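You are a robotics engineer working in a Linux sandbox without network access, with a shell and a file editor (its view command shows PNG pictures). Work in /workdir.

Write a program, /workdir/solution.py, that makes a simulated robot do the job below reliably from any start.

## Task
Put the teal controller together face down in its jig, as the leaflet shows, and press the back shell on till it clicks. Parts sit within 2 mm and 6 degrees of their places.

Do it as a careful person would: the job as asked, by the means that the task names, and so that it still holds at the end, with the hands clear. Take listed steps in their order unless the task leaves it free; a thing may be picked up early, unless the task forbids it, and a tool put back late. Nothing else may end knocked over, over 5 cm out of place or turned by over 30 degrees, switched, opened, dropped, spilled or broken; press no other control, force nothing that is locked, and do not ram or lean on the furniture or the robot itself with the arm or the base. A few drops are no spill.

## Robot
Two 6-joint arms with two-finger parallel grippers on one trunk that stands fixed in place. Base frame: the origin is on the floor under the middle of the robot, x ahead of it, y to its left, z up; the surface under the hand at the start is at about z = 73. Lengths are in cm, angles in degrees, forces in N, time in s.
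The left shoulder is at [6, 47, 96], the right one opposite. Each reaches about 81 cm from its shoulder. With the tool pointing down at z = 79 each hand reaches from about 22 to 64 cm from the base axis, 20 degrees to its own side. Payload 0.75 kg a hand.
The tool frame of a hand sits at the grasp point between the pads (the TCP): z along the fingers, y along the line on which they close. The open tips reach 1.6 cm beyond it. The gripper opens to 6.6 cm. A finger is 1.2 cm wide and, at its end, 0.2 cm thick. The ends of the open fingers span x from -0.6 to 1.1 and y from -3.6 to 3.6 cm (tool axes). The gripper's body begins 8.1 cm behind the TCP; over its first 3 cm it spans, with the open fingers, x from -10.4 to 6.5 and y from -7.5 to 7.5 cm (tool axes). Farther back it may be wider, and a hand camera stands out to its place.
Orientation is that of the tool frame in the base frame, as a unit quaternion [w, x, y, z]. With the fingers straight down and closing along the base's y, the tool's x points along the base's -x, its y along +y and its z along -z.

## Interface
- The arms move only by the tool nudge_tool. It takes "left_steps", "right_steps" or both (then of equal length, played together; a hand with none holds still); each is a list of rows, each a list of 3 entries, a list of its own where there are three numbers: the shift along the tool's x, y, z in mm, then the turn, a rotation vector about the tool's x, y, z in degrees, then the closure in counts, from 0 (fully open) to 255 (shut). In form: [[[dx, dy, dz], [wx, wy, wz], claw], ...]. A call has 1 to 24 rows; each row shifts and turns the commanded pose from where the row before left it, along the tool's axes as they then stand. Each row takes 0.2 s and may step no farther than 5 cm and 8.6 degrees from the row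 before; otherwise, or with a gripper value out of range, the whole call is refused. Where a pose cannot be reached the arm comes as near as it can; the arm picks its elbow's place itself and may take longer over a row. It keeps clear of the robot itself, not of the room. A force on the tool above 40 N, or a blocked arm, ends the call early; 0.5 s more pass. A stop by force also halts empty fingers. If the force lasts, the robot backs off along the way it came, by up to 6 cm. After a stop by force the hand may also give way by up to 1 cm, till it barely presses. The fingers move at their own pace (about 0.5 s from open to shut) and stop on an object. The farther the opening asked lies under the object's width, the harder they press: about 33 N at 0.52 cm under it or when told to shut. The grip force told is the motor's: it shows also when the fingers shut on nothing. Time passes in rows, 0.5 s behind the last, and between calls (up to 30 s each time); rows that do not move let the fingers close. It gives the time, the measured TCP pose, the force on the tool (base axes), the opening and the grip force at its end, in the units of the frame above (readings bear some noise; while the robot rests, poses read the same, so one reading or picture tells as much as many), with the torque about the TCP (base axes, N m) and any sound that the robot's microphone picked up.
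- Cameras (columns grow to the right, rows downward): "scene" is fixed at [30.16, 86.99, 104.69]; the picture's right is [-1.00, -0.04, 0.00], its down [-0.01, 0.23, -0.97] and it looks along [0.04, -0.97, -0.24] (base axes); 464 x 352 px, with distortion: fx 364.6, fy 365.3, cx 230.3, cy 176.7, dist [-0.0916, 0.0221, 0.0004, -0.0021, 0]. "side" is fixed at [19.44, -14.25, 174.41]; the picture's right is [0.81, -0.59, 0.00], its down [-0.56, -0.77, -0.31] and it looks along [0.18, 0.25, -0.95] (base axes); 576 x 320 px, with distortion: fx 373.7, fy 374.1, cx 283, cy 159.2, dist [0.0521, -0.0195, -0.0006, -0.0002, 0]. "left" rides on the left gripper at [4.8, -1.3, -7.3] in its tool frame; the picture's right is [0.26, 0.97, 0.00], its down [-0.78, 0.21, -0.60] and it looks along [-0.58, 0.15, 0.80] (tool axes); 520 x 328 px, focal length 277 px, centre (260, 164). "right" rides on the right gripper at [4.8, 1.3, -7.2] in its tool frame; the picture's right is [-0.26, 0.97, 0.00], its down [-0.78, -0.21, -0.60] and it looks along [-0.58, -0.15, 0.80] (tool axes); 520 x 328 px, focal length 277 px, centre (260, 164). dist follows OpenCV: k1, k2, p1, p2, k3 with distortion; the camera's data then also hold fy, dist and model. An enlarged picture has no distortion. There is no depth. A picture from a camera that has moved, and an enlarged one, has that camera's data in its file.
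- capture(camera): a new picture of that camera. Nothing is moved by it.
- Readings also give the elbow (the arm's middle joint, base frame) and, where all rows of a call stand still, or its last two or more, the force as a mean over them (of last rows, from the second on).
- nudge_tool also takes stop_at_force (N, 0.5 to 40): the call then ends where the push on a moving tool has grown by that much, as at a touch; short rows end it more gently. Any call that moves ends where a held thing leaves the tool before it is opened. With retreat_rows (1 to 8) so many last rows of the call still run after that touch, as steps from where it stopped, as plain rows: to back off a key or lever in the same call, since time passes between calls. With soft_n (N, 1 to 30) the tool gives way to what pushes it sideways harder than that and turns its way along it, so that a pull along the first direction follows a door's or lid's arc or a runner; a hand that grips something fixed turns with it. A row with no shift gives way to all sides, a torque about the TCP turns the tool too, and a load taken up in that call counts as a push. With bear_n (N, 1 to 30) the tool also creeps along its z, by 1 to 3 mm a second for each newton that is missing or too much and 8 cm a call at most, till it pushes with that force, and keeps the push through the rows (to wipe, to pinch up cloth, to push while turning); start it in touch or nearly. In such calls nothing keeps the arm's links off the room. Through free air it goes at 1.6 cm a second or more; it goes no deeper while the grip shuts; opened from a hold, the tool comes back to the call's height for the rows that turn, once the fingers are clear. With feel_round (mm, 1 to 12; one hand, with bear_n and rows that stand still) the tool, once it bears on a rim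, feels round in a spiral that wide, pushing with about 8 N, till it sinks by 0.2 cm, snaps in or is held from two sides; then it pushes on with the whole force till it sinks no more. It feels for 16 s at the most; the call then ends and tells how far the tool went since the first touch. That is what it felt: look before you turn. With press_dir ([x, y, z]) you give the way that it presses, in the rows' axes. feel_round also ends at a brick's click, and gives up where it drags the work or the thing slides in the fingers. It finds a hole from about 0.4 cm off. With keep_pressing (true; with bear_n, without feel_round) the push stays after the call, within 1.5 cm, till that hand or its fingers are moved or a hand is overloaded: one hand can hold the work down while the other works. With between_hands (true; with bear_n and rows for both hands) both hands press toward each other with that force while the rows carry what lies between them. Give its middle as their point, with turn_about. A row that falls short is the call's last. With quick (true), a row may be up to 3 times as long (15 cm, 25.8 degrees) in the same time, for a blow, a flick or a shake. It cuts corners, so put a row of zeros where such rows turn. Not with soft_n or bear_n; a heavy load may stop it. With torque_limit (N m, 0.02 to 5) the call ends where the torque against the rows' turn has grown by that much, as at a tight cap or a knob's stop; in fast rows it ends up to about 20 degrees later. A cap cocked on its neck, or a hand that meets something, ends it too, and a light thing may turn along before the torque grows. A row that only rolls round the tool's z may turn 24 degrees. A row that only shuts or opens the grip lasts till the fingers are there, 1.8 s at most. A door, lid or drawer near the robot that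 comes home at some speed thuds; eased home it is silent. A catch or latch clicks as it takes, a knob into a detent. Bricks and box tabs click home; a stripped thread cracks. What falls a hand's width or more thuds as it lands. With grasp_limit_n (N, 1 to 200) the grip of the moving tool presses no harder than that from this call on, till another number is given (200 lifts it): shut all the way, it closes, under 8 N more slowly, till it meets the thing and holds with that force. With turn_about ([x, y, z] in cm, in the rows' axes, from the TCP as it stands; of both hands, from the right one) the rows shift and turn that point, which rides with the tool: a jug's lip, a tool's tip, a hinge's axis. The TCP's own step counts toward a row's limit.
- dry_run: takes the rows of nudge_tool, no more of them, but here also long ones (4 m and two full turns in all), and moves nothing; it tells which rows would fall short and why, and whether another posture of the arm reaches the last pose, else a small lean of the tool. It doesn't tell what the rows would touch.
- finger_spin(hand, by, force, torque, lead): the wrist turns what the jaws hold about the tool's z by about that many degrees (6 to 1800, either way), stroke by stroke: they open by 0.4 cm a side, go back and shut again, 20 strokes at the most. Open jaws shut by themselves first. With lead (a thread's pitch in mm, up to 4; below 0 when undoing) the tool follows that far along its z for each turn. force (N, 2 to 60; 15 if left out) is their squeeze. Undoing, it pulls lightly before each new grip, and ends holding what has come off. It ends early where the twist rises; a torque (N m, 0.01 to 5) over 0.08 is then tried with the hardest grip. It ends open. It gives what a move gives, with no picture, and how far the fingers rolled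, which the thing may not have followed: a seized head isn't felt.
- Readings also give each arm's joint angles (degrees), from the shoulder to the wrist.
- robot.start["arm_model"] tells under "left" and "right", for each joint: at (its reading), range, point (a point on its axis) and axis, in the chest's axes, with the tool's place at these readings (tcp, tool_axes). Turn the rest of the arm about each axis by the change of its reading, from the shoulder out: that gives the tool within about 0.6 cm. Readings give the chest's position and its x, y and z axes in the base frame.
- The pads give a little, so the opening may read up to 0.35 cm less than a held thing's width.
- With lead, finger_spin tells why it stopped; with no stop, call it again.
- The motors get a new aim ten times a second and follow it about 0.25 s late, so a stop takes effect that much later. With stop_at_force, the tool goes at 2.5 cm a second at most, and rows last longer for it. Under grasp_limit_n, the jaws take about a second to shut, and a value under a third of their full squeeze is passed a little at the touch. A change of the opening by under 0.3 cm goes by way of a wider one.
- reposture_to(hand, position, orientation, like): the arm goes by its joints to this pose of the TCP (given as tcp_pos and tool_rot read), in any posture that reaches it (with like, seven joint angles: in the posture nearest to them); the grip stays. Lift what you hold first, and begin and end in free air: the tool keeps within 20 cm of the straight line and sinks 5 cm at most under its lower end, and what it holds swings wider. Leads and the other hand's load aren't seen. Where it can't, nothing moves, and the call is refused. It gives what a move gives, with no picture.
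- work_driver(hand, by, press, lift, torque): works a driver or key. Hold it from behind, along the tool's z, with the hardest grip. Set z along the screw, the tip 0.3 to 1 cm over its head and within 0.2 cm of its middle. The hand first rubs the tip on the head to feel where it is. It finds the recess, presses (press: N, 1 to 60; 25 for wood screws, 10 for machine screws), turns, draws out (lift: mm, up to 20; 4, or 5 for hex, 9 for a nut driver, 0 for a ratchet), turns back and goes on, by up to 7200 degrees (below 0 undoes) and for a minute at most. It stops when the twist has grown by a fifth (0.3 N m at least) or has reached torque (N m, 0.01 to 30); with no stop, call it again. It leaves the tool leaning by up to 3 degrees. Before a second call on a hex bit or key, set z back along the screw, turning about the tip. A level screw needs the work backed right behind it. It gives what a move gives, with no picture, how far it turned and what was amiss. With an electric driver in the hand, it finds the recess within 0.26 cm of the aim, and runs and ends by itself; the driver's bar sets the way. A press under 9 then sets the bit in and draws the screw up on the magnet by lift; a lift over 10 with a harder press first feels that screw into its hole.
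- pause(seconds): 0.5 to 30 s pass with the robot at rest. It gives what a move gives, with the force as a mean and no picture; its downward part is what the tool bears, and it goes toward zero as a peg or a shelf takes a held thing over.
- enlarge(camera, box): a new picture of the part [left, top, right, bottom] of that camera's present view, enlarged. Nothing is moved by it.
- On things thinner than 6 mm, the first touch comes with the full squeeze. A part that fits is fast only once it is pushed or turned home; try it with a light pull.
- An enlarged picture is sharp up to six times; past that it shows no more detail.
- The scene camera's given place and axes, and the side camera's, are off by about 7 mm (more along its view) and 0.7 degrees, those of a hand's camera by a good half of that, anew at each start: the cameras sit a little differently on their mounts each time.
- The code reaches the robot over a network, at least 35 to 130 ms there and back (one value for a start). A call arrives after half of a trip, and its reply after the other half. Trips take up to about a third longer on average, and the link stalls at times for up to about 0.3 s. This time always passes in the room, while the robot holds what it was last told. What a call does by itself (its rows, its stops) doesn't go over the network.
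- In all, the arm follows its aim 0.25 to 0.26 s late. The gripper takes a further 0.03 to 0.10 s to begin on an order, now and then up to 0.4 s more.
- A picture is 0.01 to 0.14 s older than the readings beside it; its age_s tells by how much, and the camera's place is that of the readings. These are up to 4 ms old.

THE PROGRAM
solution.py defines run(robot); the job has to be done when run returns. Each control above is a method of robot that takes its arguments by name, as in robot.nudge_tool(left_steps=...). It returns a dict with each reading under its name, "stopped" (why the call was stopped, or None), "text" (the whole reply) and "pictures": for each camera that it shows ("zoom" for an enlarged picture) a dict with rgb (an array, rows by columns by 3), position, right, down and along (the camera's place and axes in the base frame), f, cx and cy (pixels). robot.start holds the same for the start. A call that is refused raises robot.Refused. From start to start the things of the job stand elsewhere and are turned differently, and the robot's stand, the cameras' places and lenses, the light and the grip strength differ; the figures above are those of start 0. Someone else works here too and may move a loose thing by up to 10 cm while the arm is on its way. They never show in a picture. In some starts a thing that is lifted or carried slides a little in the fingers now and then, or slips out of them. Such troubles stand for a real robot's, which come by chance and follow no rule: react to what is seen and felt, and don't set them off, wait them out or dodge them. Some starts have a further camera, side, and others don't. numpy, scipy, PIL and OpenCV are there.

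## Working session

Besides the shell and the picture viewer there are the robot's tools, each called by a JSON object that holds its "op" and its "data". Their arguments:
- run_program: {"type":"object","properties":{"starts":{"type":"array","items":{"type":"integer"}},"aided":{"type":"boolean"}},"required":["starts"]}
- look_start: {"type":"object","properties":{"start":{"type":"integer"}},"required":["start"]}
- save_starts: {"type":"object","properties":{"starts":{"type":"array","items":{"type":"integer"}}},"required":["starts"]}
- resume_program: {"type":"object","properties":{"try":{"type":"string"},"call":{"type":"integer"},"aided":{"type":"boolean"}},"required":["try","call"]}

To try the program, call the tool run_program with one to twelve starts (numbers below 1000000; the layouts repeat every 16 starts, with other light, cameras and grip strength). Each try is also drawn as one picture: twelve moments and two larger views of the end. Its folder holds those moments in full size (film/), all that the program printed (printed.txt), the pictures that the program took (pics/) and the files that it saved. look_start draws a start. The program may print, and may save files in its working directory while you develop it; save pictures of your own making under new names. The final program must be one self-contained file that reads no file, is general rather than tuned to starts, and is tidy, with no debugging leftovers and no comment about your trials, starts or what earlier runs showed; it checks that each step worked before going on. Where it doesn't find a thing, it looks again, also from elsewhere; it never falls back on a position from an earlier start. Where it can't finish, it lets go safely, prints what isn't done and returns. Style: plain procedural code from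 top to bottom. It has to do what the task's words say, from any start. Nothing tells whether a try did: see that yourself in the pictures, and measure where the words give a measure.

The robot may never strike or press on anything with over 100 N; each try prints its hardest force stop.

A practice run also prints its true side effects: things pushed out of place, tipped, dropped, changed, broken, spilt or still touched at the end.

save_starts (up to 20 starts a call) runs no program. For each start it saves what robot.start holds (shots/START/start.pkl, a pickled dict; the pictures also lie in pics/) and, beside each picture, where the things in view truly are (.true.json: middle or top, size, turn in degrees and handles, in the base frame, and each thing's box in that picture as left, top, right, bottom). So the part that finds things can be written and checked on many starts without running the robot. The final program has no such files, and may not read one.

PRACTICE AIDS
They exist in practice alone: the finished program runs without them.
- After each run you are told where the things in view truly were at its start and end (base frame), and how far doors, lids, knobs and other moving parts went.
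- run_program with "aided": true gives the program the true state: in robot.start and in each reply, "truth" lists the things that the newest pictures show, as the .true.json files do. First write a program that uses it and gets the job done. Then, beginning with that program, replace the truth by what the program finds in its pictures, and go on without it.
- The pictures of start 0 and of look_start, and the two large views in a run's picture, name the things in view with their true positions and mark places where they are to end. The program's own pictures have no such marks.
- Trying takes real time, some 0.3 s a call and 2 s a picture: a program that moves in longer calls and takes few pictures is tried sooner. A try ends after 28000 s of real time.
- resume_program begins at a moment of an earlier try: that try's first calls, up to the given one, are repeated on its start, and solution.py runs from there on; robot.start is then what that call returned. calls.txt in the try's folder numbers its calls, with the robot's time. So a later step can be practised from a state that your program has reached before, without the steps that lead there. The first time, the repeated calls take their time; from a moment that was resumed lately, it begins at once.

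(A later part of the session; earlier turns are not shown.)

```bash
cd /workdir; cat src/d_plan.py
```

```text
# ---------------------------------------------------------------- planning

FITTED = {"jig": np.eye(4)}     # pose on the jig of each part that is in; the jig's model takes them up
ROOM = {}       # the mat's pose, the height map of all that stands fixed and the margin kept from it
ORIGIN, GRID, SPAN = np.array([0., -75]), 10, (1500, 1000)
DOWN = pose(v=(0, 180, 0))
HOVER = 3.5
PINCH, TIP = (.33, 0, 1.35), (.35, 0, 1.6)      # points between the fingers, in the tool's frame


def grips(width, level, lowest, depth, squeeze, azimuths=(0, 180), spots=((0, 0),), leans=range(-20, 46, 5), best=15, extra=0, fits=True):
    """Tool poses in a thing's frame that pinch it at the height level, leaning about the closing line.

    depth: how far up the finger it is pinched; lowest: the fingertips stay above that; best: the favoured lean;
    extra: added to their cost; fits: the thing can be put into its seat with them, not only carried.
    """
    found = []
    for azimuth, (x, y), lean in itertools.product(azimuths, spots, leans):
        up = depth if abs(lean) > 50 else min(depth, (level - lowest - .5 * abs(np.sin(lean * RAD))) / np.cos(lean * RAD))
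        T = flat(x, y, level, azimuth) @ DOWN @ pose(v=(0, lean, 0)) @ pose((.07 * up - .35, 0, up - 1.6))
        cost = ((lean - best) / (20 if lean > best else 16)) ** 2 + .3 * (abs(x) + abs(y) > 0) + extra
        found.append(dict(pose=T, width=width, squeeze=squeeze, cost=cost, fits=fits))
    return found


STEEP = (-45, -35, -25, 50, 55, 60)
BUTTON_GRIPS = (grips(1.4, 1.125, .3, .25, 25, (0,), leans=range(-50, 51, 5), best=10)
                + grips(1.4, 1.125, 0, .25, 25, (0,), leans=range(60, 121, 10), best=80, fits=False)
                + grips(1.4, 1.125, 0, .25, 25, (0,), leans=range(-120, -59, 10), best=-80, fits=False)
                + grips(1.1, .35, 0, .25, 25, (0,), leans=(135, 140, 145, 215, 220, 225), best=180, fits=False))
GRIPS = {"jig": grips(1.38, 1.45, .8, .4, 30, (90, 270), itertools.product((-4.1, 4.1), (-3.5, 3.5)))
         + grips(1.38, 1.45, .8, .4, 30, spots=((-7.6, 0), (7.6, 0))),
         "front": grips(5.8, .65, .2, .25, 20, spots=((0, 0), (-2, 0), (2, 0))),
         "back": grips(5.8, .55, .15, .25, 20, (0,), ((0, 0), (-2, 0), (2, 0))),
         "sheet": grips(4.4, .08, -.22, .26, 14, spots=((0, 0), (-1.2, 0), (1.2, 0))) + grips(4.4, .08, .03, .3, 14, extra=8),
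         "board": grips(4.8, .08, -.2, .24, 20, spots=((0, 0), (-1.2, 0), (1.2, 0))) + grips(4.8, .08, .03, .24, 20, extra=8)
         + grips(4.1, .4, .18, .2, 25, (90, 270), [(-4, 0)], extra=3) + grips(3.08, .4, .18, .2, 25, (90, 270), [(4.2, 0)], extra=3),
         "battery": grips(2.6, .45, .17, .2, 12) + grips(3.6, .55, .33, .2, 12, (90, 270), extra=1)
         + grips(2.6, .55, .17, .2, 12, leans=STEEP, fits=False) + grips(3.6, .55, .17, .2, 12, (90, 270), leans=STEEP, fits=False),
         "motor": grips(1.4, .55, .2, .2, 14) + grips(2.6, .65, .35, .2, 14, (90, 270), extra=1)
         + grips(1.4, .65, .2, .2, 14, leans=STEEP, fits=False) + grips(2.6, .65, .2, .2, 14, (90, 270), leans=STEEP, fits=False),
         "key": grips(2.9, 1.125, .3, .28, 25, range(0, 90, 15), leans=range(-30, 6, 5), best=-3)
         + grips(2.9, 1.125, .3, .28, 25, range(0, 90, 15), leans=range(10, 51, 10), best=0, fits=False),
         **{colour: BUTTON_GRIPS for colour in RINGS}}

# thing: (what it goes into, its pose there, the height above that at which it enters and at which it is let go)
SEAT = {"front": ("jig", flat(0, 0, 1.07), .8, .1), "key": ("front", flat(4, 0, -.35), 1.05, .6),
        **{colour: ("front", flat(x, y, -.35), 1.05, .65) for colour, (x, y) in RINGS.items()},
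        "sheet": ("front", flat(0, 0, .85), 1.05, .66), "board": ("front", flat(0, 0, 1.2), .7, .42),
        "battery": ("board", flat(-4, 0, .16), .4, .1), "motor": ("board", flat(4.2, 0, .16), .4, .1),
        "back": ("front", flat(0, 0, 1.1), .4, .2)}


def cells_of(P):
    j, i = np.moveaxis(((P[..., :2] - ORIGIN) * GRID).astype(int), -1, 0)
    return np.clip(i, 0, SPAN[0] - 1), np.clip(j, 0, SPAN[1] - 1)


def lay_ground(mat, leaflet=(-60, 60)):
    """The table, the mat, the robot's platform and, as a slope behind the mat between two of its x, the leaflet."""
    X, Y = np.meshgrid(*[ORIGIN[k] + np.arange(SPAN[1 - k]) / GRID for k in (0, 1)])
    x, y, _ = np.moveaxis(apply(inv(mat), np.dstack([X, Y, X])), -1, 0)
    slope = np.clip((y - 16.5) * 1.45, 0, 27) * ((x > leaflet[0]) & (x < leaflet[1]) | (y > 22))
    ground = np.where((abs(x) < 36) & (abs(y) < 16), MAT_TOP, TABLE_TOP + slope)
    ROOM.update(mat=mat, ground=np.where(X < 17, 88, ground).astype(np.float32))


def obstacles(without=None):
    """Height maps of all but one thing, widened by 0.1, 0.4 and 1.5 cm."""
    H = ROOM["ground"].copy()
    for name, T in PLACE.items():
        if name not in (without, ARM["left"]["load"], ARM["right"]["load"]) and STATUS.get(name) != "lost":
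            P = apply(T, MODEL[name]["skin"])
            np.maximum.at(H, cells_of(P), P[:, 2].astype(np.float32))
    return [cv2.dilate(H, np.ones((n, n))) for n in (3, 9, 31)]


def finger_points(opening):
    mix = np.linspace(0, 1, 4)[:, None, None]
    sections = [finger_section(z, opening, side) for z in (1.6, 1.3, 1, .5, 0, -1, -2, -3.5) for side in (1, -1)]
    return np.vstack([(s[[0, 3]] * mix + s[[1, 2]] * (1 - mix)).reshape(-1, 3) for s in sections])


BODY = np.array([[x, y, z] for x, z in ((6.5, -6.5), (6.5, -9), (2, -5.5), (-2, -5.5), (-4, -8.1), (-7, -9.5), (-10.4, -10.8), (-10.4, -14))
                 for y in np.linspace(-7.5, 7.5, 7)] + list(itertools.product((-4, 4), (-4, 4), (-14, -18, -22))))


def clearance(tools, points, heights):
    """Least height of the tool's points over a height map, for each tool pose."""
    P = points @ np.swapaxes(tools[..., :3, :3], -1, -2) + tools[..., None, :3, 3]
    return (P[..., 2] - heights[cells_of(P)]).min(-1)


def strain(hand, tools):
    """How awkward the tool poses are for the arm; infinite where it can't take them."""
    q = joints_for(hand, tools)
    margin = np.minimum(q - LOW, HIGH - q)
    cost = (np.maximum(50 - q[..., 2], 0) / 11) ** 2 + (np.maximum(q[..., 2] - 125, 0) / 10) ** 2
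    cost += (np.maximum(15 - margin, 0) ** 2).sum(-1) / 100
    return np.where((margin > 3).all(-1), cost, np.inf)


def twins(name, T):
    """The poses in which the thing looks the same as in T."""
    return T[..., None, :, :] @ np.array([flat(0, 0, 0, a) for a in range(0, 360, MODEL[name]["period"] or 15)])


def nearest_twin(name, T, like):
    return min(twins(name, T), key=lambda twin: norm(turn_of(like[:3, :3].T @ twin[:3, :3])))


def grip_costs(hand, name, T, choices, maps=None):
    """Cost of having the thing at the pose(s) T in each of the grips, for each of its twins."""
    tools = twins(name, T)[..., None, :, :] @ np.array([g["pose"] for g in choices])
    cost = strain(hand, tools) + strain(hand, raised(tools, HOVER + 1)) / 4
    if maps is not None:
        for width in {g["width"] for g in choices}:
            which = np.isfinite(cost) & [g["width"] == width for g in choices]
            fingers = np.r_[finger_points(width), finger_points(min(width + .6, FULL_OPEN))]
            clear = (clearance(tools[which], fingers, maps[0]) > 0) & (clearance(tools[which], BODY, maps[2]) > .5)
            cost[which] += (tools[which][:, 2, 1] / .15) ** 2 + np.where(clear, np.clip(-3 * clearance(tools[which], fingers, maps[1]), 0, 1.5), np.inf)
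    return cost


def fitting(name):
    return [g for g in GRIPS[name] if g["fits"]]


def least_cost(name, T, choices, maps=None):
    """Cost of the best way of having the thing in a hand at the pose(s) T."""
    own = [g["cost"] for g in choices]
    return np.min([(grip_costs(hand, name, T, choices, maps) + own).min((-2, -1)) for hand in HANDS], 0)


def best_move(name, start, goal, maps, choices, hands=HANDS):
    """The cheapest way of taking the thing from start to goal in one hand: (cost, hand, grip, start's twin)."""
    moves = []
    for hand in hands:
        take, give = (grip_costs(hand, name, T, choices, maps) for T in (start, goal))
        cost = take + give.min(0) + [g["cost"] for g in choices]
        twin, k = np.unravel_index(cost.argmin(), cost.shape)
        moves.append((cost[twin, k], hand, choices[k], twins(name, start)[twin]))
    return min(moves, key=lambda move: move[0])


def free_mat(name, poses, maps, gap):
    """Which of the level poses leave the thing on the bare mat, with a gap all round."""
    free = cv2.distanceTransform((abs(maps[0] - MAT_TOP) < .05).astype(np.uint8), cv2.DIST_L2, 5) / GRID
    a, b, _ = MODEL[name]["size"]
    spine = at(np.linspace([b - a, 0], [a - b, 0], 5), 0)
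    return clearance(poses * [[1], [1], [0], [1]], spine, -free) > b + gap


def resting_places(name, maps, lying):
    """Poses in which the thing could be put down on a free part of the mat, upright or on its side."""
    yaws = range(0, 360 if lying else MODEL[name]["period"] or 1, 15)
    poses = np.array([ROOM["mat"] @ flat(x, y, 0, yaw) for x in range(-32, 33, 2) for y in range(-14, 15) for yaw in yaws])
    poses = poses[free_mat(name, poses, maps, 1 + lying)]
    poses = np.random.default_rng(0).permutation(poses)[:2500]
    return poses @ pose((0, 0, MODEL[name]["size"][0]), (0, 90, 0)) if lying else poses


def plan_stop(name, start, maps, choices, hands=HANDS, lying=False):
    """The best move from start to a resting place on the way to the seat: (cost, hand, grip, start's twin, place)."""
    goal, stops = raised(goal_of(name), SEAT[name][3]), resting_places(name, maps, lying)

    def leg(T, choices, hands):
        least = np.full(len(stops), np.inf)
        for hand in hands:
            for grip, cost in zip(choices, grip_costs(hand, name, T, choices, maps).min(0)):
                if np.isfinite(cost):
                    least = np.minimum(least, grip_costs(hand, name, stops, [grip]).min((1, 2)) + cost + grip["cost"])
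        return least

    onward = np.minimum(leg(goal, fitting(name), HANDS), 25 + least_cost(name, stops, fitting(name)[::7]))
    rough = leg(start, choices, hands) + onward + .01 * norm(stops[:, :2, 3] - start[:2, 3], axis=1)
    plans = [(np.inf, None, None, None, None)]
    for k in np.argsort(rough)[:200]:
        if np.isfinite(rough[k]) and np.isfinite([plan[0] for plan in plans]).sum() < 12:
            first = best_move(name, start, stops[k], maps, choices, hands)
            second = min(best_move(name, stops[k], goal, maps, fitting(name))[0], 25 + least_cost(name, stops[k], fitting(name), maps))
            plans.append((first[0] + second + (9 if name in ("sheet", "board") else 4), *first[1:], stops[k]))
    best = min(plans, key=lambda plan: plan[0])
    if np.isinf(best[0]) and name in RINGS and not lying:
        return plan_stop(name, start, maps, choices, hands, True)
    return best


def on_ground(name, T):
    """The pose T, raised if it reaches into the ground."""
    skin = apply(T, MODEL[name]["skin"])
    return raised(T, max(np.median(ROOM["ground"][cells_of(skin)]) - skin[:, 2].min(), 0))


def plan_move(name):
    """The part's next move toward its seat: (cost, hand, grip, the pose it is taken at, a resting place or None)."""
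    start, maps = on_ground(name, PLACE[name]), obstacles(name)
    direct = best_move(name, start, raised(goal_of(name), SEAT[name][3]), maps, fitting(name)) + (None,)
    return direct if direct[0] <= 6 else min(direct, plan_stop(name, start, maps, GRIPS[name]), key=lambda plan: plan[0])


def seat_in_jig(name):
    """Where the part sits on the jig, or will."""
    return FITTED[name] if name in FITTED else seat_in_jig(SEAT[name][0]) @ SEAT[name][1]


def goal_of(name):
    return PLACE["jig"] @ seat_in_jig(name)


def handier_place():
    """A pose near the one that the jig was found in from which its seats are much easier to reach, or None."""
    if "home" not in ROOM or norm((PLACE["jig"] - ROOM["home"])[:2, 3]) > 5:
        ROOM["home"] = PLACE["jig"]
    now, home = (flat(*T[:2, 3], MAT_TOP, yaw_of(T)) for T in (PLACE["jig"], ROOM["home"]))
    poses = np.array([now] + [pose((x, y, 0)) @ home @ flat(0, 0, 0, yaw) for x in range(-3, 4) for y in range(-3, 4)
                              for yaw in range(-18, 19, 6) if np.hypot(x, y) < 3.7])
    cost = np.array([norm(twist(inv(now) @ T) * [1, 1, 0, 0, 0, .2]) / 2 for T in poses])
    for name in SEAT:
        if name not in FITTED:
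            cost += np.minimum(least_cost(name, poses @ seat_in_jig(name), fitting(name)), 25)
    gain = (cost[0] - cost) * (clearance(poses, MODEL["jig"]["skin"][::7] * [1, 1, 0], obstacles("jig")[1]) > -.1)
    log("JIG GAIN", gain.max(), twist(inv(now) @ poses[gain.argmax()]), cost[gain.argmax()])
    return poses[gain.argmax()] if gain.max() > 18 else None


def fingertip_poses(point):
    """Tool poses that have the tip of the shut fingers at the point."""
    return np.array([flat(*point, azimuth) @ DOWN @ pose(v=(0, lean, 0)) @ pose(-np.array(TIP))
                     for azimuth in range(0, 360, 15) for lean in range(-30, 46, 5)])


def plan_shove(name):
    """How to push a thing that no grip can take to where one can: (cost, hand, first and last tool pose, its new pose)."""
    T = on_ground(name, PLACE[name])
    maps, with_it, tips = obstacles(name), obstacles(), finger_points(0)
    skin, middle, upright = apply(T, MODEL[name]["skin"]), centre(name, T), fingertip_poses((0, 0, 0))
    climb = .8 if 10 < tilt_of(T) < 45 else .2      # a thing that leans on a step can be pushed up it
    plans = [(np.inf, None, None, None, None)]
    for angle, length in itertools.product(range(0, 360, 20), (3, 6, 10)):
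        way, side, _ = turn([0, 0, angle]).T
        end = flat(*(middle + way * length)[:2], MAT_TOP, yaw_of(T)) if tilt_of(T) < 45 else pose(way * length) @ T
        swept = np.array([pose(way * s) for s in np.arange(1, length)])
        if clearance(swept, skin[::5], maps[0]).min() < -climb or not free_mat(name, flat(*end[:3, 3], yaw_of(T)), maps, .8):
            continue
        strip = skin[abs((skin - middle) @ side) < .5]
        rear = strip[strip @ way < (strip @ way).min() + .3]
        edge = np.r_[(middle + way * ((rear - middle) @ way).min())[:2], rear[:, 2].mean() - .1]
        onward = least_cost(name, end, GRIPS[name], maps) + length / 3
        for hand, gap in itertools.product(HANDS, (1, 1.8, 2.6)) if np.isfinite(onward) else ():
            first = pose(edge - way * gap) @ upright
            last = pose(way * (gap + length - .6)) @ first
            cost = onward + gap + strain(hand, first) + strain(hand, raised(first, HOVER)) + strain(hand, last) + 10 * (1 + first[:, 2, 2])
            k = np.flatnonzero(np.isfinite(cost))
            k = k[(clearance(first[k], tips, with_it[0]) > 0) & (clearance(last[k], tips, maps[0]) > 0)
                  & (clearance(first[k], BODY, with_it[2]) > .5) & (clearance(last[k], BODY, maps[2]) > .5)]
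            plans += [(cost[i], hand, first[i], last[i], end) for i in k]
    return min(plans, key=lambda plan: plan[0])


# ---------------------------------------------------------------- moving

def follow(robot, hand, path, pace=3.0, claw=None):
    """Runs along a path of joint readings, each joint commanded ahead by its friction."""
    arm = ARM[hand]
    way = np.tanh(np.diff([arm["q"], *path], axis=0) / .1)
    aims = np.array([arm["q"], *path]) + arm["sag"] + np.r_[way[:1], way] * DRAG
    send(robot, hand, aims, pace, claw)
    learn_sag(hand, way[-1].round(), .7)


def line(hand, start, end):
    """Joint readings along the straight way between two tool poses, as far as it can be reached."""
    shift, spin = end[:3, 3] - start[:3, 3], turn_of(end[:3, :3] @ start[:3, :3].T)
    count = int(norm(shift) / 2) + 1
    poses = [pose(start[:3, 3] + shift * k / count, spin * k / count) @ pose(v=turn_of(start[:3, :3])) for k in range(1, count + 1)]
    return [q for q in joints_for(hand, np.array(poses)) if q[2] > LOW[2] - 5]


def lift(robot, hand, height, pace=1.0):
    now = tool_at(hand)
    follow(robot, hand, line(hand, now, raised(now, height)) or [ARM[hand]["q"] - [0, height, 0, 0, 0, 0]], pace)


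def hand_points(hand):
    """Points of the fingers, the gripper's body and what it holds, in the tool's frame."""
    points = [finger_points(FULL_OPEN), finger_points(1.4), BODY]
    if ARM[hand]["load"]:
        points.append(apply(ARM[hand]["held"], MODEL[ARM[hand]["load"]]["skin"][::23]))
    return np.vstack(points)


def travel(robot, hand, target, claw=None):
    """Goes to a tool pose in free air, as low as is safe."""
    now, heights = tool_at(hand), obstacles()[2]
    points, ways = hand_points(hand), []
    for rise in (0, 2, 4, 7, 11, 16):
        ends = np.array([raised(now, rise), raised(target, rise)])
        a, b = joints_for(hand, ends)
        if rise == 0 or min(a[2], b[2]) > LOW[2]:
            shares = np.linspace(0, 1, int(abs(b - a).max() / 4) + 2)
            plain = a + shares[:, None] * (b - a)
            tools = np.array([tool_at(hand, q) for q in plain])
            tools[:, 2, 3] = np.interp(shares, (0, 1), ends[:, 2, 3])
            level = joints_for(hand, tools)
            middle = np.where((level > LOW).all(1, keepdims=True) & (level < HIGH).all(1, keepdims=True), level, plain)
            room = clearance(np.array([tool_at(hand, q) for q in middle]), points, heights).min()
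            path = line(hand, now, ends[0]) + list(middle[1:]) + line(hand, ends[1], target) if rise else list(middle[1:])
            ways.append((room, path))
            if room > ROOM["margin"]:
                break
    follow(robot, hand, max(ways, key=lambda way: way[0])[1], 3.0, claw)


def set_fingers(robot, hand, opening, **options):
    send(robot, hand, [ARM[hand]["aim"]], claw=claw_for(opening), **options)


def claw_for(opening):
    return int(np.clip(round(255 * (1 - opening / FULL_OPEN)), 0, 255))


def park(robot, hand):
    spot = flat(28, 40 if hand == "left" else -40, 100) @ DOWN
    if norm(tool_at(hand)[:3, 3] - spot[:3, 3]) > 5:
        travel(robot, hand, spot)


def make_room(robot, hand):
    park(robot, HANDS[hand == "left"])


def viewpoints(hand, point, distances, slants, high=.28):
    """Tool poses from which the point shows clear of the fingers, with their joint readings and their strain.

    high: how far above the picture's middle it shows.
    """
    sight = mount(hand)[:3, :3] @ [0, -high, np.sqrt(1 - high ** 2)]
    upright = pose(v=np.cross(sight, [0, 0, 1]) / norm(sight[:2]) * np.arccos(sight[2]) / RAD) @ pose(-mount(hand)[:3, 3])
    rolls = np.array([DOWN @ flat(0, 0, 0, roll) @ upright for roll in range(0, 360, 30)])
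    eyes = np.array([flat(*point, azimuth) @ pose(v=(0, slant, 0)) @ pose((0, 0, distance))
                     for azimuth in range(0, 360, 24) for slant in slants for distance in distances])
    tools = (eyes[:, None] @ rolls).reshape(-1, 4, 4)
    tools = tools[(strain(hand, tools) < 3) & (tools[:, 2, 2] < -.7)]
    tools = tools[clearance(tools, hand_points(hand), obstacles()[2]) > ROOM["margin"] + 1.5]
    return tools, joints_for(hand, tools), strain(hand, tools)
```

```bash
cd /workdir; cat src/e_find.py
```

```text
# ---------------------------------------------------------------- finding things

STATIONS = ((28, 8, 19), (31, 32, 16), (34, 21, 10), (41, 33, 4), (39, 8, 5), (45, 8, -10), (50, 30, -12))
FIELD = np.array([48, 0, 74.5])
LEAFLET_WIDTH = 42


def corners(name, T, margin=0):
    a, b, height = MODEL[name]["size"]
    return apply(T, np.r_[at(box(0, 0, a + margin, b + margin), 0), at(box(0, 0, a + margin, b + margin), height)])


def centre(name, T):
    return apply(T, [0, 0, MODEL[name]["size"][2] / 2])


def turned(name, T, by=180, step=None):
    """The pose T turned about the upright through the thing's middle, by up to so many degrees either way."""
    m, c = MODEL[name], centre(name, T)
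    by = min(by, (m["period"] if tilt_of(T) % 170 < 10 else 360) / 2)
    angles = np.linspace(-by, by, 2 * int(np.ceil(by / (step or min(15, 30 / m["size"][0])))) + 1)
    return [pose(c, (0, 0, a)) @ pose(-c) @ T for a in angles]


def silhouette(view, T, solids):
    mask = np.zeros((HEIGHT, WIDTH), np.uint8)
    for shape, bottom, top in solids:
        u = pixels(view, apply(T, np.r_[at(shape, bottom), at(shape, top)])) - .5
        cv2.fillConvexPoly(mask, cv2.convexHull(np.round(u * 8).astype(np.int32)), 1, shift=3)
    return mask > 0


def align_cross(view, T):
    """The key's pose T in the camera's frame, turned till its cross covers what is dark under its disc."""
    poses = [T @ flat(0, 0, 0, angle) for angle in np.arange(-45, 45, 2.5)]
    masks = np.array([silhouette(view, G, [(box(0, 0, 1.2, .4), 0, 1.05), (box(0, 0, .4, 1.2), 0, 1.05)]) for G in poses])
    zone = masks.any(0) & ~masks.all(0) & ~silhouette(view, T, [(circle(0, 0, 1.5), 1.05, 1.2)]) & (view["free"] > 0)
    if zone.sum() < 300:
        return T
    light, masks = np.log(view["image"].max(2)[zone] + 12), masks[:, zone]
    return poses[(masks @ (light - light.mean()) / (masks.std(1) + 1e-3)).argmin()]


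def recognise(view, name, hypotheses, reach, covers=()):
    """Looks for the thing in a view. hypotheses: (guessed poses, slack of the fit, handicap).

    Returns what was found, the best first: dicts of quality, pose and the details of the fit.
    """
    m, cam = MODEL[name], camera(view)
    cell = .16 if m["size"][0] > 3 or reach > 4 else .08
    middle = apply(hypotheses[0][0][0], [0, 0, m["face"]])
    top, found = top_view([view], middle, [reach + norm(m["size"]) + 1.5] * 2, cell), []
    for guesses, slack, handicap in hypotheses:
        starts = [T for _, T in scan(top, m, guesses, (reach, reach), keep=1 if handicap else 3)]
        for guess in starts + [guesses[len(guesses) // 2]] * (not handicap):
            T = fit(view, m, inv(cam) @ guess, slack, cell * 1.5, covers)[0]
            if name == "key" and tilt_of(guess) < 45 and slack[5] > 5:
                T = align_cross(view, T)
            T, seen, share, information = fit(view, m, T, slack, .06, covers)
            paint = paint_match(view, m, T, covers)
            quality = seen + .15 * np.clip(paint, 0, .6) - handicap - max(.45 - share, 0)
            found.append(dict(quality=quality, pose=cam @ T, seen=seen, paint=paint, share=share, information=information))
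    return sorted(found, key=lambda f: -f["quality"])


def glance(robot, hand, name, hypotheses, reach, least=.72, points=None):
    """Takes a close picture of where the thing is thought to be. Returns what was found there, or None."""
    guesses = hypotheses[0][0]
    view = snap(robot, hand, corners(name, guesses[len(guesses) // 2], reach * .7) if points is None else points)
    if ARM[hand]["load"] not in (None, name):
        hide_load(view)
    covers = [] if name in ("jig", ARM[hand]["load"]) else [("jig", inv(camera(view)) @ PLACE["jig"])]
    found = recognise(view, name, hypotheses, reach, covers)
    if not found or found[0]["quality"] < least:
        return None
    if name == "white":     # in shadow it is no lighter than the mat, so it is known by its want of colour
        suits = max(paint_match(view, MODEL[colour], inv(camera(view)) @ found[0]["pose"]) for colour in RINGS if colour != name) < .3
    else:
        suits = found[0]["paint"] > 0
    return dict(found[0], view=view) if suits or name == ARM[hand]["load"] else None


def stations(robot, hand):
    """Takes the hand over its half of the table, halting at each station."""
    make_room(robot, hand)
    s = 1 if hand == "left" else -1
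    for x, y, lean in STATIONS:
        travel(robot, hand, flat(x, s * y, 98, -s * 15) @ DOWN @ pose(v=(0, lean, 0)), claw=0)
        yield snap(robot, hand)


def fit_mount(hand, views):
    """Finds how the camera sits from the fingers, which alone stay dark in all views."""
    view = dict(views[0], image=np.max([v["image"] for v in views], 0), free=np.ones((HEIGHT, WIDTH), np.uint8))
    m, slack = fingers_model(np.median([v["opening"] for v in views])), [.5, .5, .5, .5, .5, .5]
    fits = [fit(view, m, pose(shift) @ inv(nominal_mount(hand)), slack, .2)
            for shift in itertools.product((-.6, -.2, .2, .6), (-.6, -.2, .2, .6), (-.4, .4))]
    T, _, _, information = max(fits, key=lambda f: f[1])
    note_sighting(view, None, T, information)


def find_mat(views):
    """Lays the ground from the views and balances their colours on the mat's grey."""
    top = top_view(views, FIELD - [0, 0, 1.2], (38, 66), .4)
    mat = scan(top, MAT, [flat(FIELD[0], 0, MAT_TOP, yaw) for yaw in np.arange(-100, -79, 1.5)], (14, 24))[0][1]
    xs = np.arange(-45, 45, .5)
    j, i = ((apply(mat, [[x, y, 0] for x in xs for y in (19, 20, 21)])[:, :2] - top["corner"]) / top["cell"]).astype(int).T
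    wood = top["maps"][8 + COLOURS.index("wood")]
    wood = wood[np.clip(i, 0, wood.shape[0] - 1), np.clip(j, 0, wood.shape[1] - 1)].reshape(-1, 3).mean(1)
    width = int(LEAFLET_WIDTH / .5)
    first = np.convolve(wood, np.ones(width), "valid").argmin()
    lay_ground(mat, (xs[first] - 2, xs[first + width - 1] + 2))
    P = apply(mat, [[x, y, 0] for x in range(-32, 33, 2) for y in range(-12, 13, 2)])
    for hand in {view["hand"] for view in views}:
        greys = []
        for view in [v for v in views if v["hand"] == hand]:
            C = apply(inv(camera(view)), P)
            j, i = pixels(view, C[in_sight(view, C, ())]).astype(int).T
            greys += list(view["image"][i, j] + 1)
        tint = np.median(greys / np.mean(greys, 1, keepdims=True), 0)
        ARM[hand]["balance"] = (1 / tint).astype(np.float32)


def sight_jig(robot, hand, count=6):
    """Looks at the jig from postures that differ as much as they can, calibrating after each."""
    make_room(robot, hand)
    visited, slack = [], [2, 2, 2, 4, 4, 5]
    for _ in range(count + 3):
        tools, q, cost = viewpoints(hand, centre("jig", PLACE["jig"]), (24, 30, 40, 50), (5, 20, 35, 50))
        far = norm(tools[:, :3, 3] - PLACE["jig"][:3, 3], axis=1)
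        cost = cost + far / 5 + abs((tools[:, :3, 0] @ PLACE["jig"][:3, 0])) * 2 + np.maximum(40 - q[:, 4], 0) / 3
        if visited:
            cost -= np.min([norm((q - v) * [2, 1, 1, 1, 1.5, .4], axis=1) for v in visited], 0) / 12
        else:
            cost += norm(q - ARM[hand]["q"], axis=1) / 40
        travel(robot, hand, tools[cost.argmin()])
        visited.append(ARM[hand]["q"])
        known = sum(s[0] == hand and s[2] is not None for s in SIGHTINGS)
        found = None
        for reach, spin in ((2.5, 8), (12, 90))[known < 1:]:
            found = found or glance(robot, hand, "jig", [(turned("jig", PLACE["jig"], spin), slack, 0)], reach, least=.62)
        if found:
            note_landmark("jig", found)
            calibrate(3)
            PLACE["jig"] = SPOTS[SIGHTINGS[-1][2]][0]
            if known + 1 == count:
                return True
    return False


def note_landmark(name, found):
    """Notes a sighting; the thing gets a new spot if it isn't where it was seen before."""
    view, T = found["view"], found["pose"]
    known = sum(s[0] == view["hand"] and s[2] is not None for s in SIGHTINGS)
    earlier = [k for k, spot in enumerate(SPOTS) if spot[2] == name]
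    if earlier:
        T = nearest_twin(name, T, SPOTS[earlier[-1]][0])
    if not earlier or norm((T - SPOTS[earlier[-1]][0])[:2, 3]) > max(1.5, 10 / (1 + known)):
        SPOTS.append([T, MAT_TOP + .9 * (name in ("sheet", "board")), name])
        earlier = [len(SPOTS) - 1]
    change = adjoint(inv(found["pose"]) @ T)
    note_sighting(view, earlier[-1], inv(camera(view)) @ T, change.T @ found["information"] @ change)


def survey(robot):
    """Calibrates both arms and finds where everything lies."""
    lay_ground(flat(43, 0, MAT_TOP, -90))
    ROOM["margin"] = 7
    views = []
    for hand in HANDS:
        views += stations(robot, hand)
        fit_mount(hand, views[-len(STATIONS):])
    calibrate()
    find_mat(views)
    guesses = turned("jig", flat(*FIELD[:2], MAT_TOP, -90), step=5)
    PLACE["jig"] = max((f for hand in HANDS for f in scan(top_view([v for v in views if v["hand"] == hand], FIELD, (32, 50), .3),
                                                          MODEL["jig"], guesses, (20, 38))), key=lambda f: f[0])[1]
    if not all([sight_jig(robot, hand) for hand in HANDS[::-1]]):
        return False
    find_mat(views)
    middle = np.r_[ROOM["mat"][:2, 3], FIELD[2]]
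    top, taken = top_view(views, middle, (29, 49), .2), []
    for name, m in MODEL.items():
        guess = flat(*middle[:2], MAT_TOP + .9 * (name in ("sheet", "board")), -90)
        found = scan(top, m, turned(name, guess), (18.5, 38.5), taken)
        taken += [(name, T) for _, T in found]
        PLACE.setdefault(name, found[0][1] if found else guess)
        STATUS[name] = "loose" if found else "lost"
    PLACE["jig"] = min(twins("jig", PLACE["jig"]), key=lambda T: T[1, 0])
    ROOM["margin"] = 1.2
    return True


def is_small(name):
    return MODEL[name]["size"][0] < 3


def levelled(name, T):
    x, y, z = apply(T, [0, 0, MODEL[name]["face"]])
    return flat(x, y, z - MODEL[name]["face"], yaw_of(T))


def ways_to_lie(name, T):
    """Hypotheses for a thing that may lie anyhow with its middle about where it is in T."""
    c, own = centre(name, T), pose((0, 0, -MODEL[name]["size"][2] / 2))
    ways = [(turned(name, pose(c) @ own), [.5, .5, .8, 3, 3, 10], 0)]
    yaws, spin = (0, 90, 180, 270), 45
    if name in RINGS:
        tips = [(0, tilt, 0) for tilt in (30, 82, 180)]
    elif is_small(name):
        tips = [(25, 0, 0), (0, 25, 0)] + ([(17, 17, 0), (180, 0, 0)] if name == "key" else [(-25, 0, 0), (0, -25, 0)])
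    else:
        tips, spin = [(0, 0, 0), (18, 0, 0), (-18, 0, 0), (0, 8, 0), (0, -8, 0)], 15
        yaws = yaw_of(T) + np.arange(0, MODEL[name]["period"], 180)
    for tip, yaw in itertools.product(tips, yaws):
        ways.append((turned(name, flat(*c, yaw) @ pose(v=tip) @ own, spin), [.5, .5, .8, 15, 15, 15], .03))
    return ways


def examine(robot, hand, name, T, reach=1.5):
    """Looks closely for a loose thing near the pose T and notes how it lies. Returns whether it is there."""
    slack = [.5, .5, .5, 2, 2, 8] if tilt_of(T) < 5 else [.5, .5, .5, 10, 10, 10]
    found = glance(robot, hand, name, [(turned(name, T, 45 if name == "key" else 12), slack, 0)], reach)
    if not found or found["quality"] < .84 and name != "jig":
        found = glance(robot, hand, name, ways_to_lie(name, found["pose"] if found else T), reach, .7) or found
    if found:
        T = levelled(name, found["pose"]) if is_small(name) and tilt_of(found["pose"]) < 7 else found["pose"]
        PLACE[name], STATUS[name] = nearest_twin(name, T, PLACE[name]), "loose"
    return bool(found)


def look_aslant(robot, hand, point, avoid=()):
    """Takes the hand to where the point shows from close by and from the side, away from the eyes in avoid."""
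    tools, q, cost = viewpoints(hand, point, (20, 24, 30), (35, 45), .15)
    eyes = (tools @ mount(hand))[:, :3, 3]
    cost = cost + norm(eyes - point, axis=1) / 4 + norm(q - ARM[hand]["q"], axis=1) / 20
    for eye in avoid:
        cost = cost + np.maximum(14 - norm(eyes - eye, axis=1), 0)
    travel(robot, hand, tools[cost.argmin()], claw=0)


def look_from_afar(robot, hand, point, avoid=()):
    """Takes the hand to where the point and its surroundings show, away from the eyes in avoid. Returns the view."""
    make_room(robot, hand)
    tools, q, cost = viewpoints(hand, point, (26, 34, 44), (5, 20, 35, 50))
    eyes = (tools @ mount(hand))[:, :3, 3]
    cost = cost + norm(eyes - point, axis=1) / 6 + norm((eyes - point)[:, :2], axis=1) / 8 + norm(q - ARM[hand]["q"], axis=1) / 40
    for eye in avoid:
        cost = cost + np.maximum(16 - norm(eyes - eye, axis=1), 0)
    travel(robot, hand, tools[cost.argmin()], claw=0)
    return snap(robot, hand)


def free_hand_for(point):
    return min(HANDS, key=lambda hand: norm(point - SHOULDER[hand]) + 999 * bool(ARM[hand]["load"]))


def grounded(name, T, eye):
    """The pose T, slid along the line of sight till the thing rests on what is under it."""
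    heights = obstacles(name)[0]
    for _ in range(3):
        skin, ray = apply(T, MODEL[name]["skin"]), centre(name, T) - eye
        T = pose(ray * (np.median(heights[cells_of(skin)]) - skin[:, 2].min()) / ray[2]) @ T
    return T


def search(robot, name):
    """Looks for a thing that isn't where it was: from two sides nearby, then over the whole table."""
    m, eyes = MODEL[name], []
    STATUS[name] = "lost"
    for attempt in range(3):
        middle, reach = np.r_[PLACE[name][:2, 3], MAT_TOP + m["face"]], np.array([13, 13])
        hand = free_hand_for(middle)
        if attempt < 2:
            views = [look_from_afar(robot, hand, middle, eyes)]
            eyes.append(camera(views[0])[:3, 3])
        else:
            views = [view for hand in HANDS if not ARM[hand]["load"] for view in stations(robot, hand)]
            middle[:2], reach = ROOM["mat"][:2, 3], np.array([22, 44])
        top = top_view(views, middle, reach + 10, .16 if attempt < 2 else .2)
        taken = [(other, T) for other, T in PLACE.items() if STATUS[other] != "lost" and is_small(name) and is_small(other)]
        for _, T in scan(top, m, turned(name, flat(*middle[:2], MAT_TOP)), reach, taken, 3):
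            T = grounded(name, T, top["eye"])
            log("candidate", name, T[:3, 3])
            if attempt == 2:
                hand = free_hand_for(T[:3, 3])
                look_from_afar(robot, hand, T[:3, 3])
            if examine(robot, hand, name, T):
                return True
    return False
```

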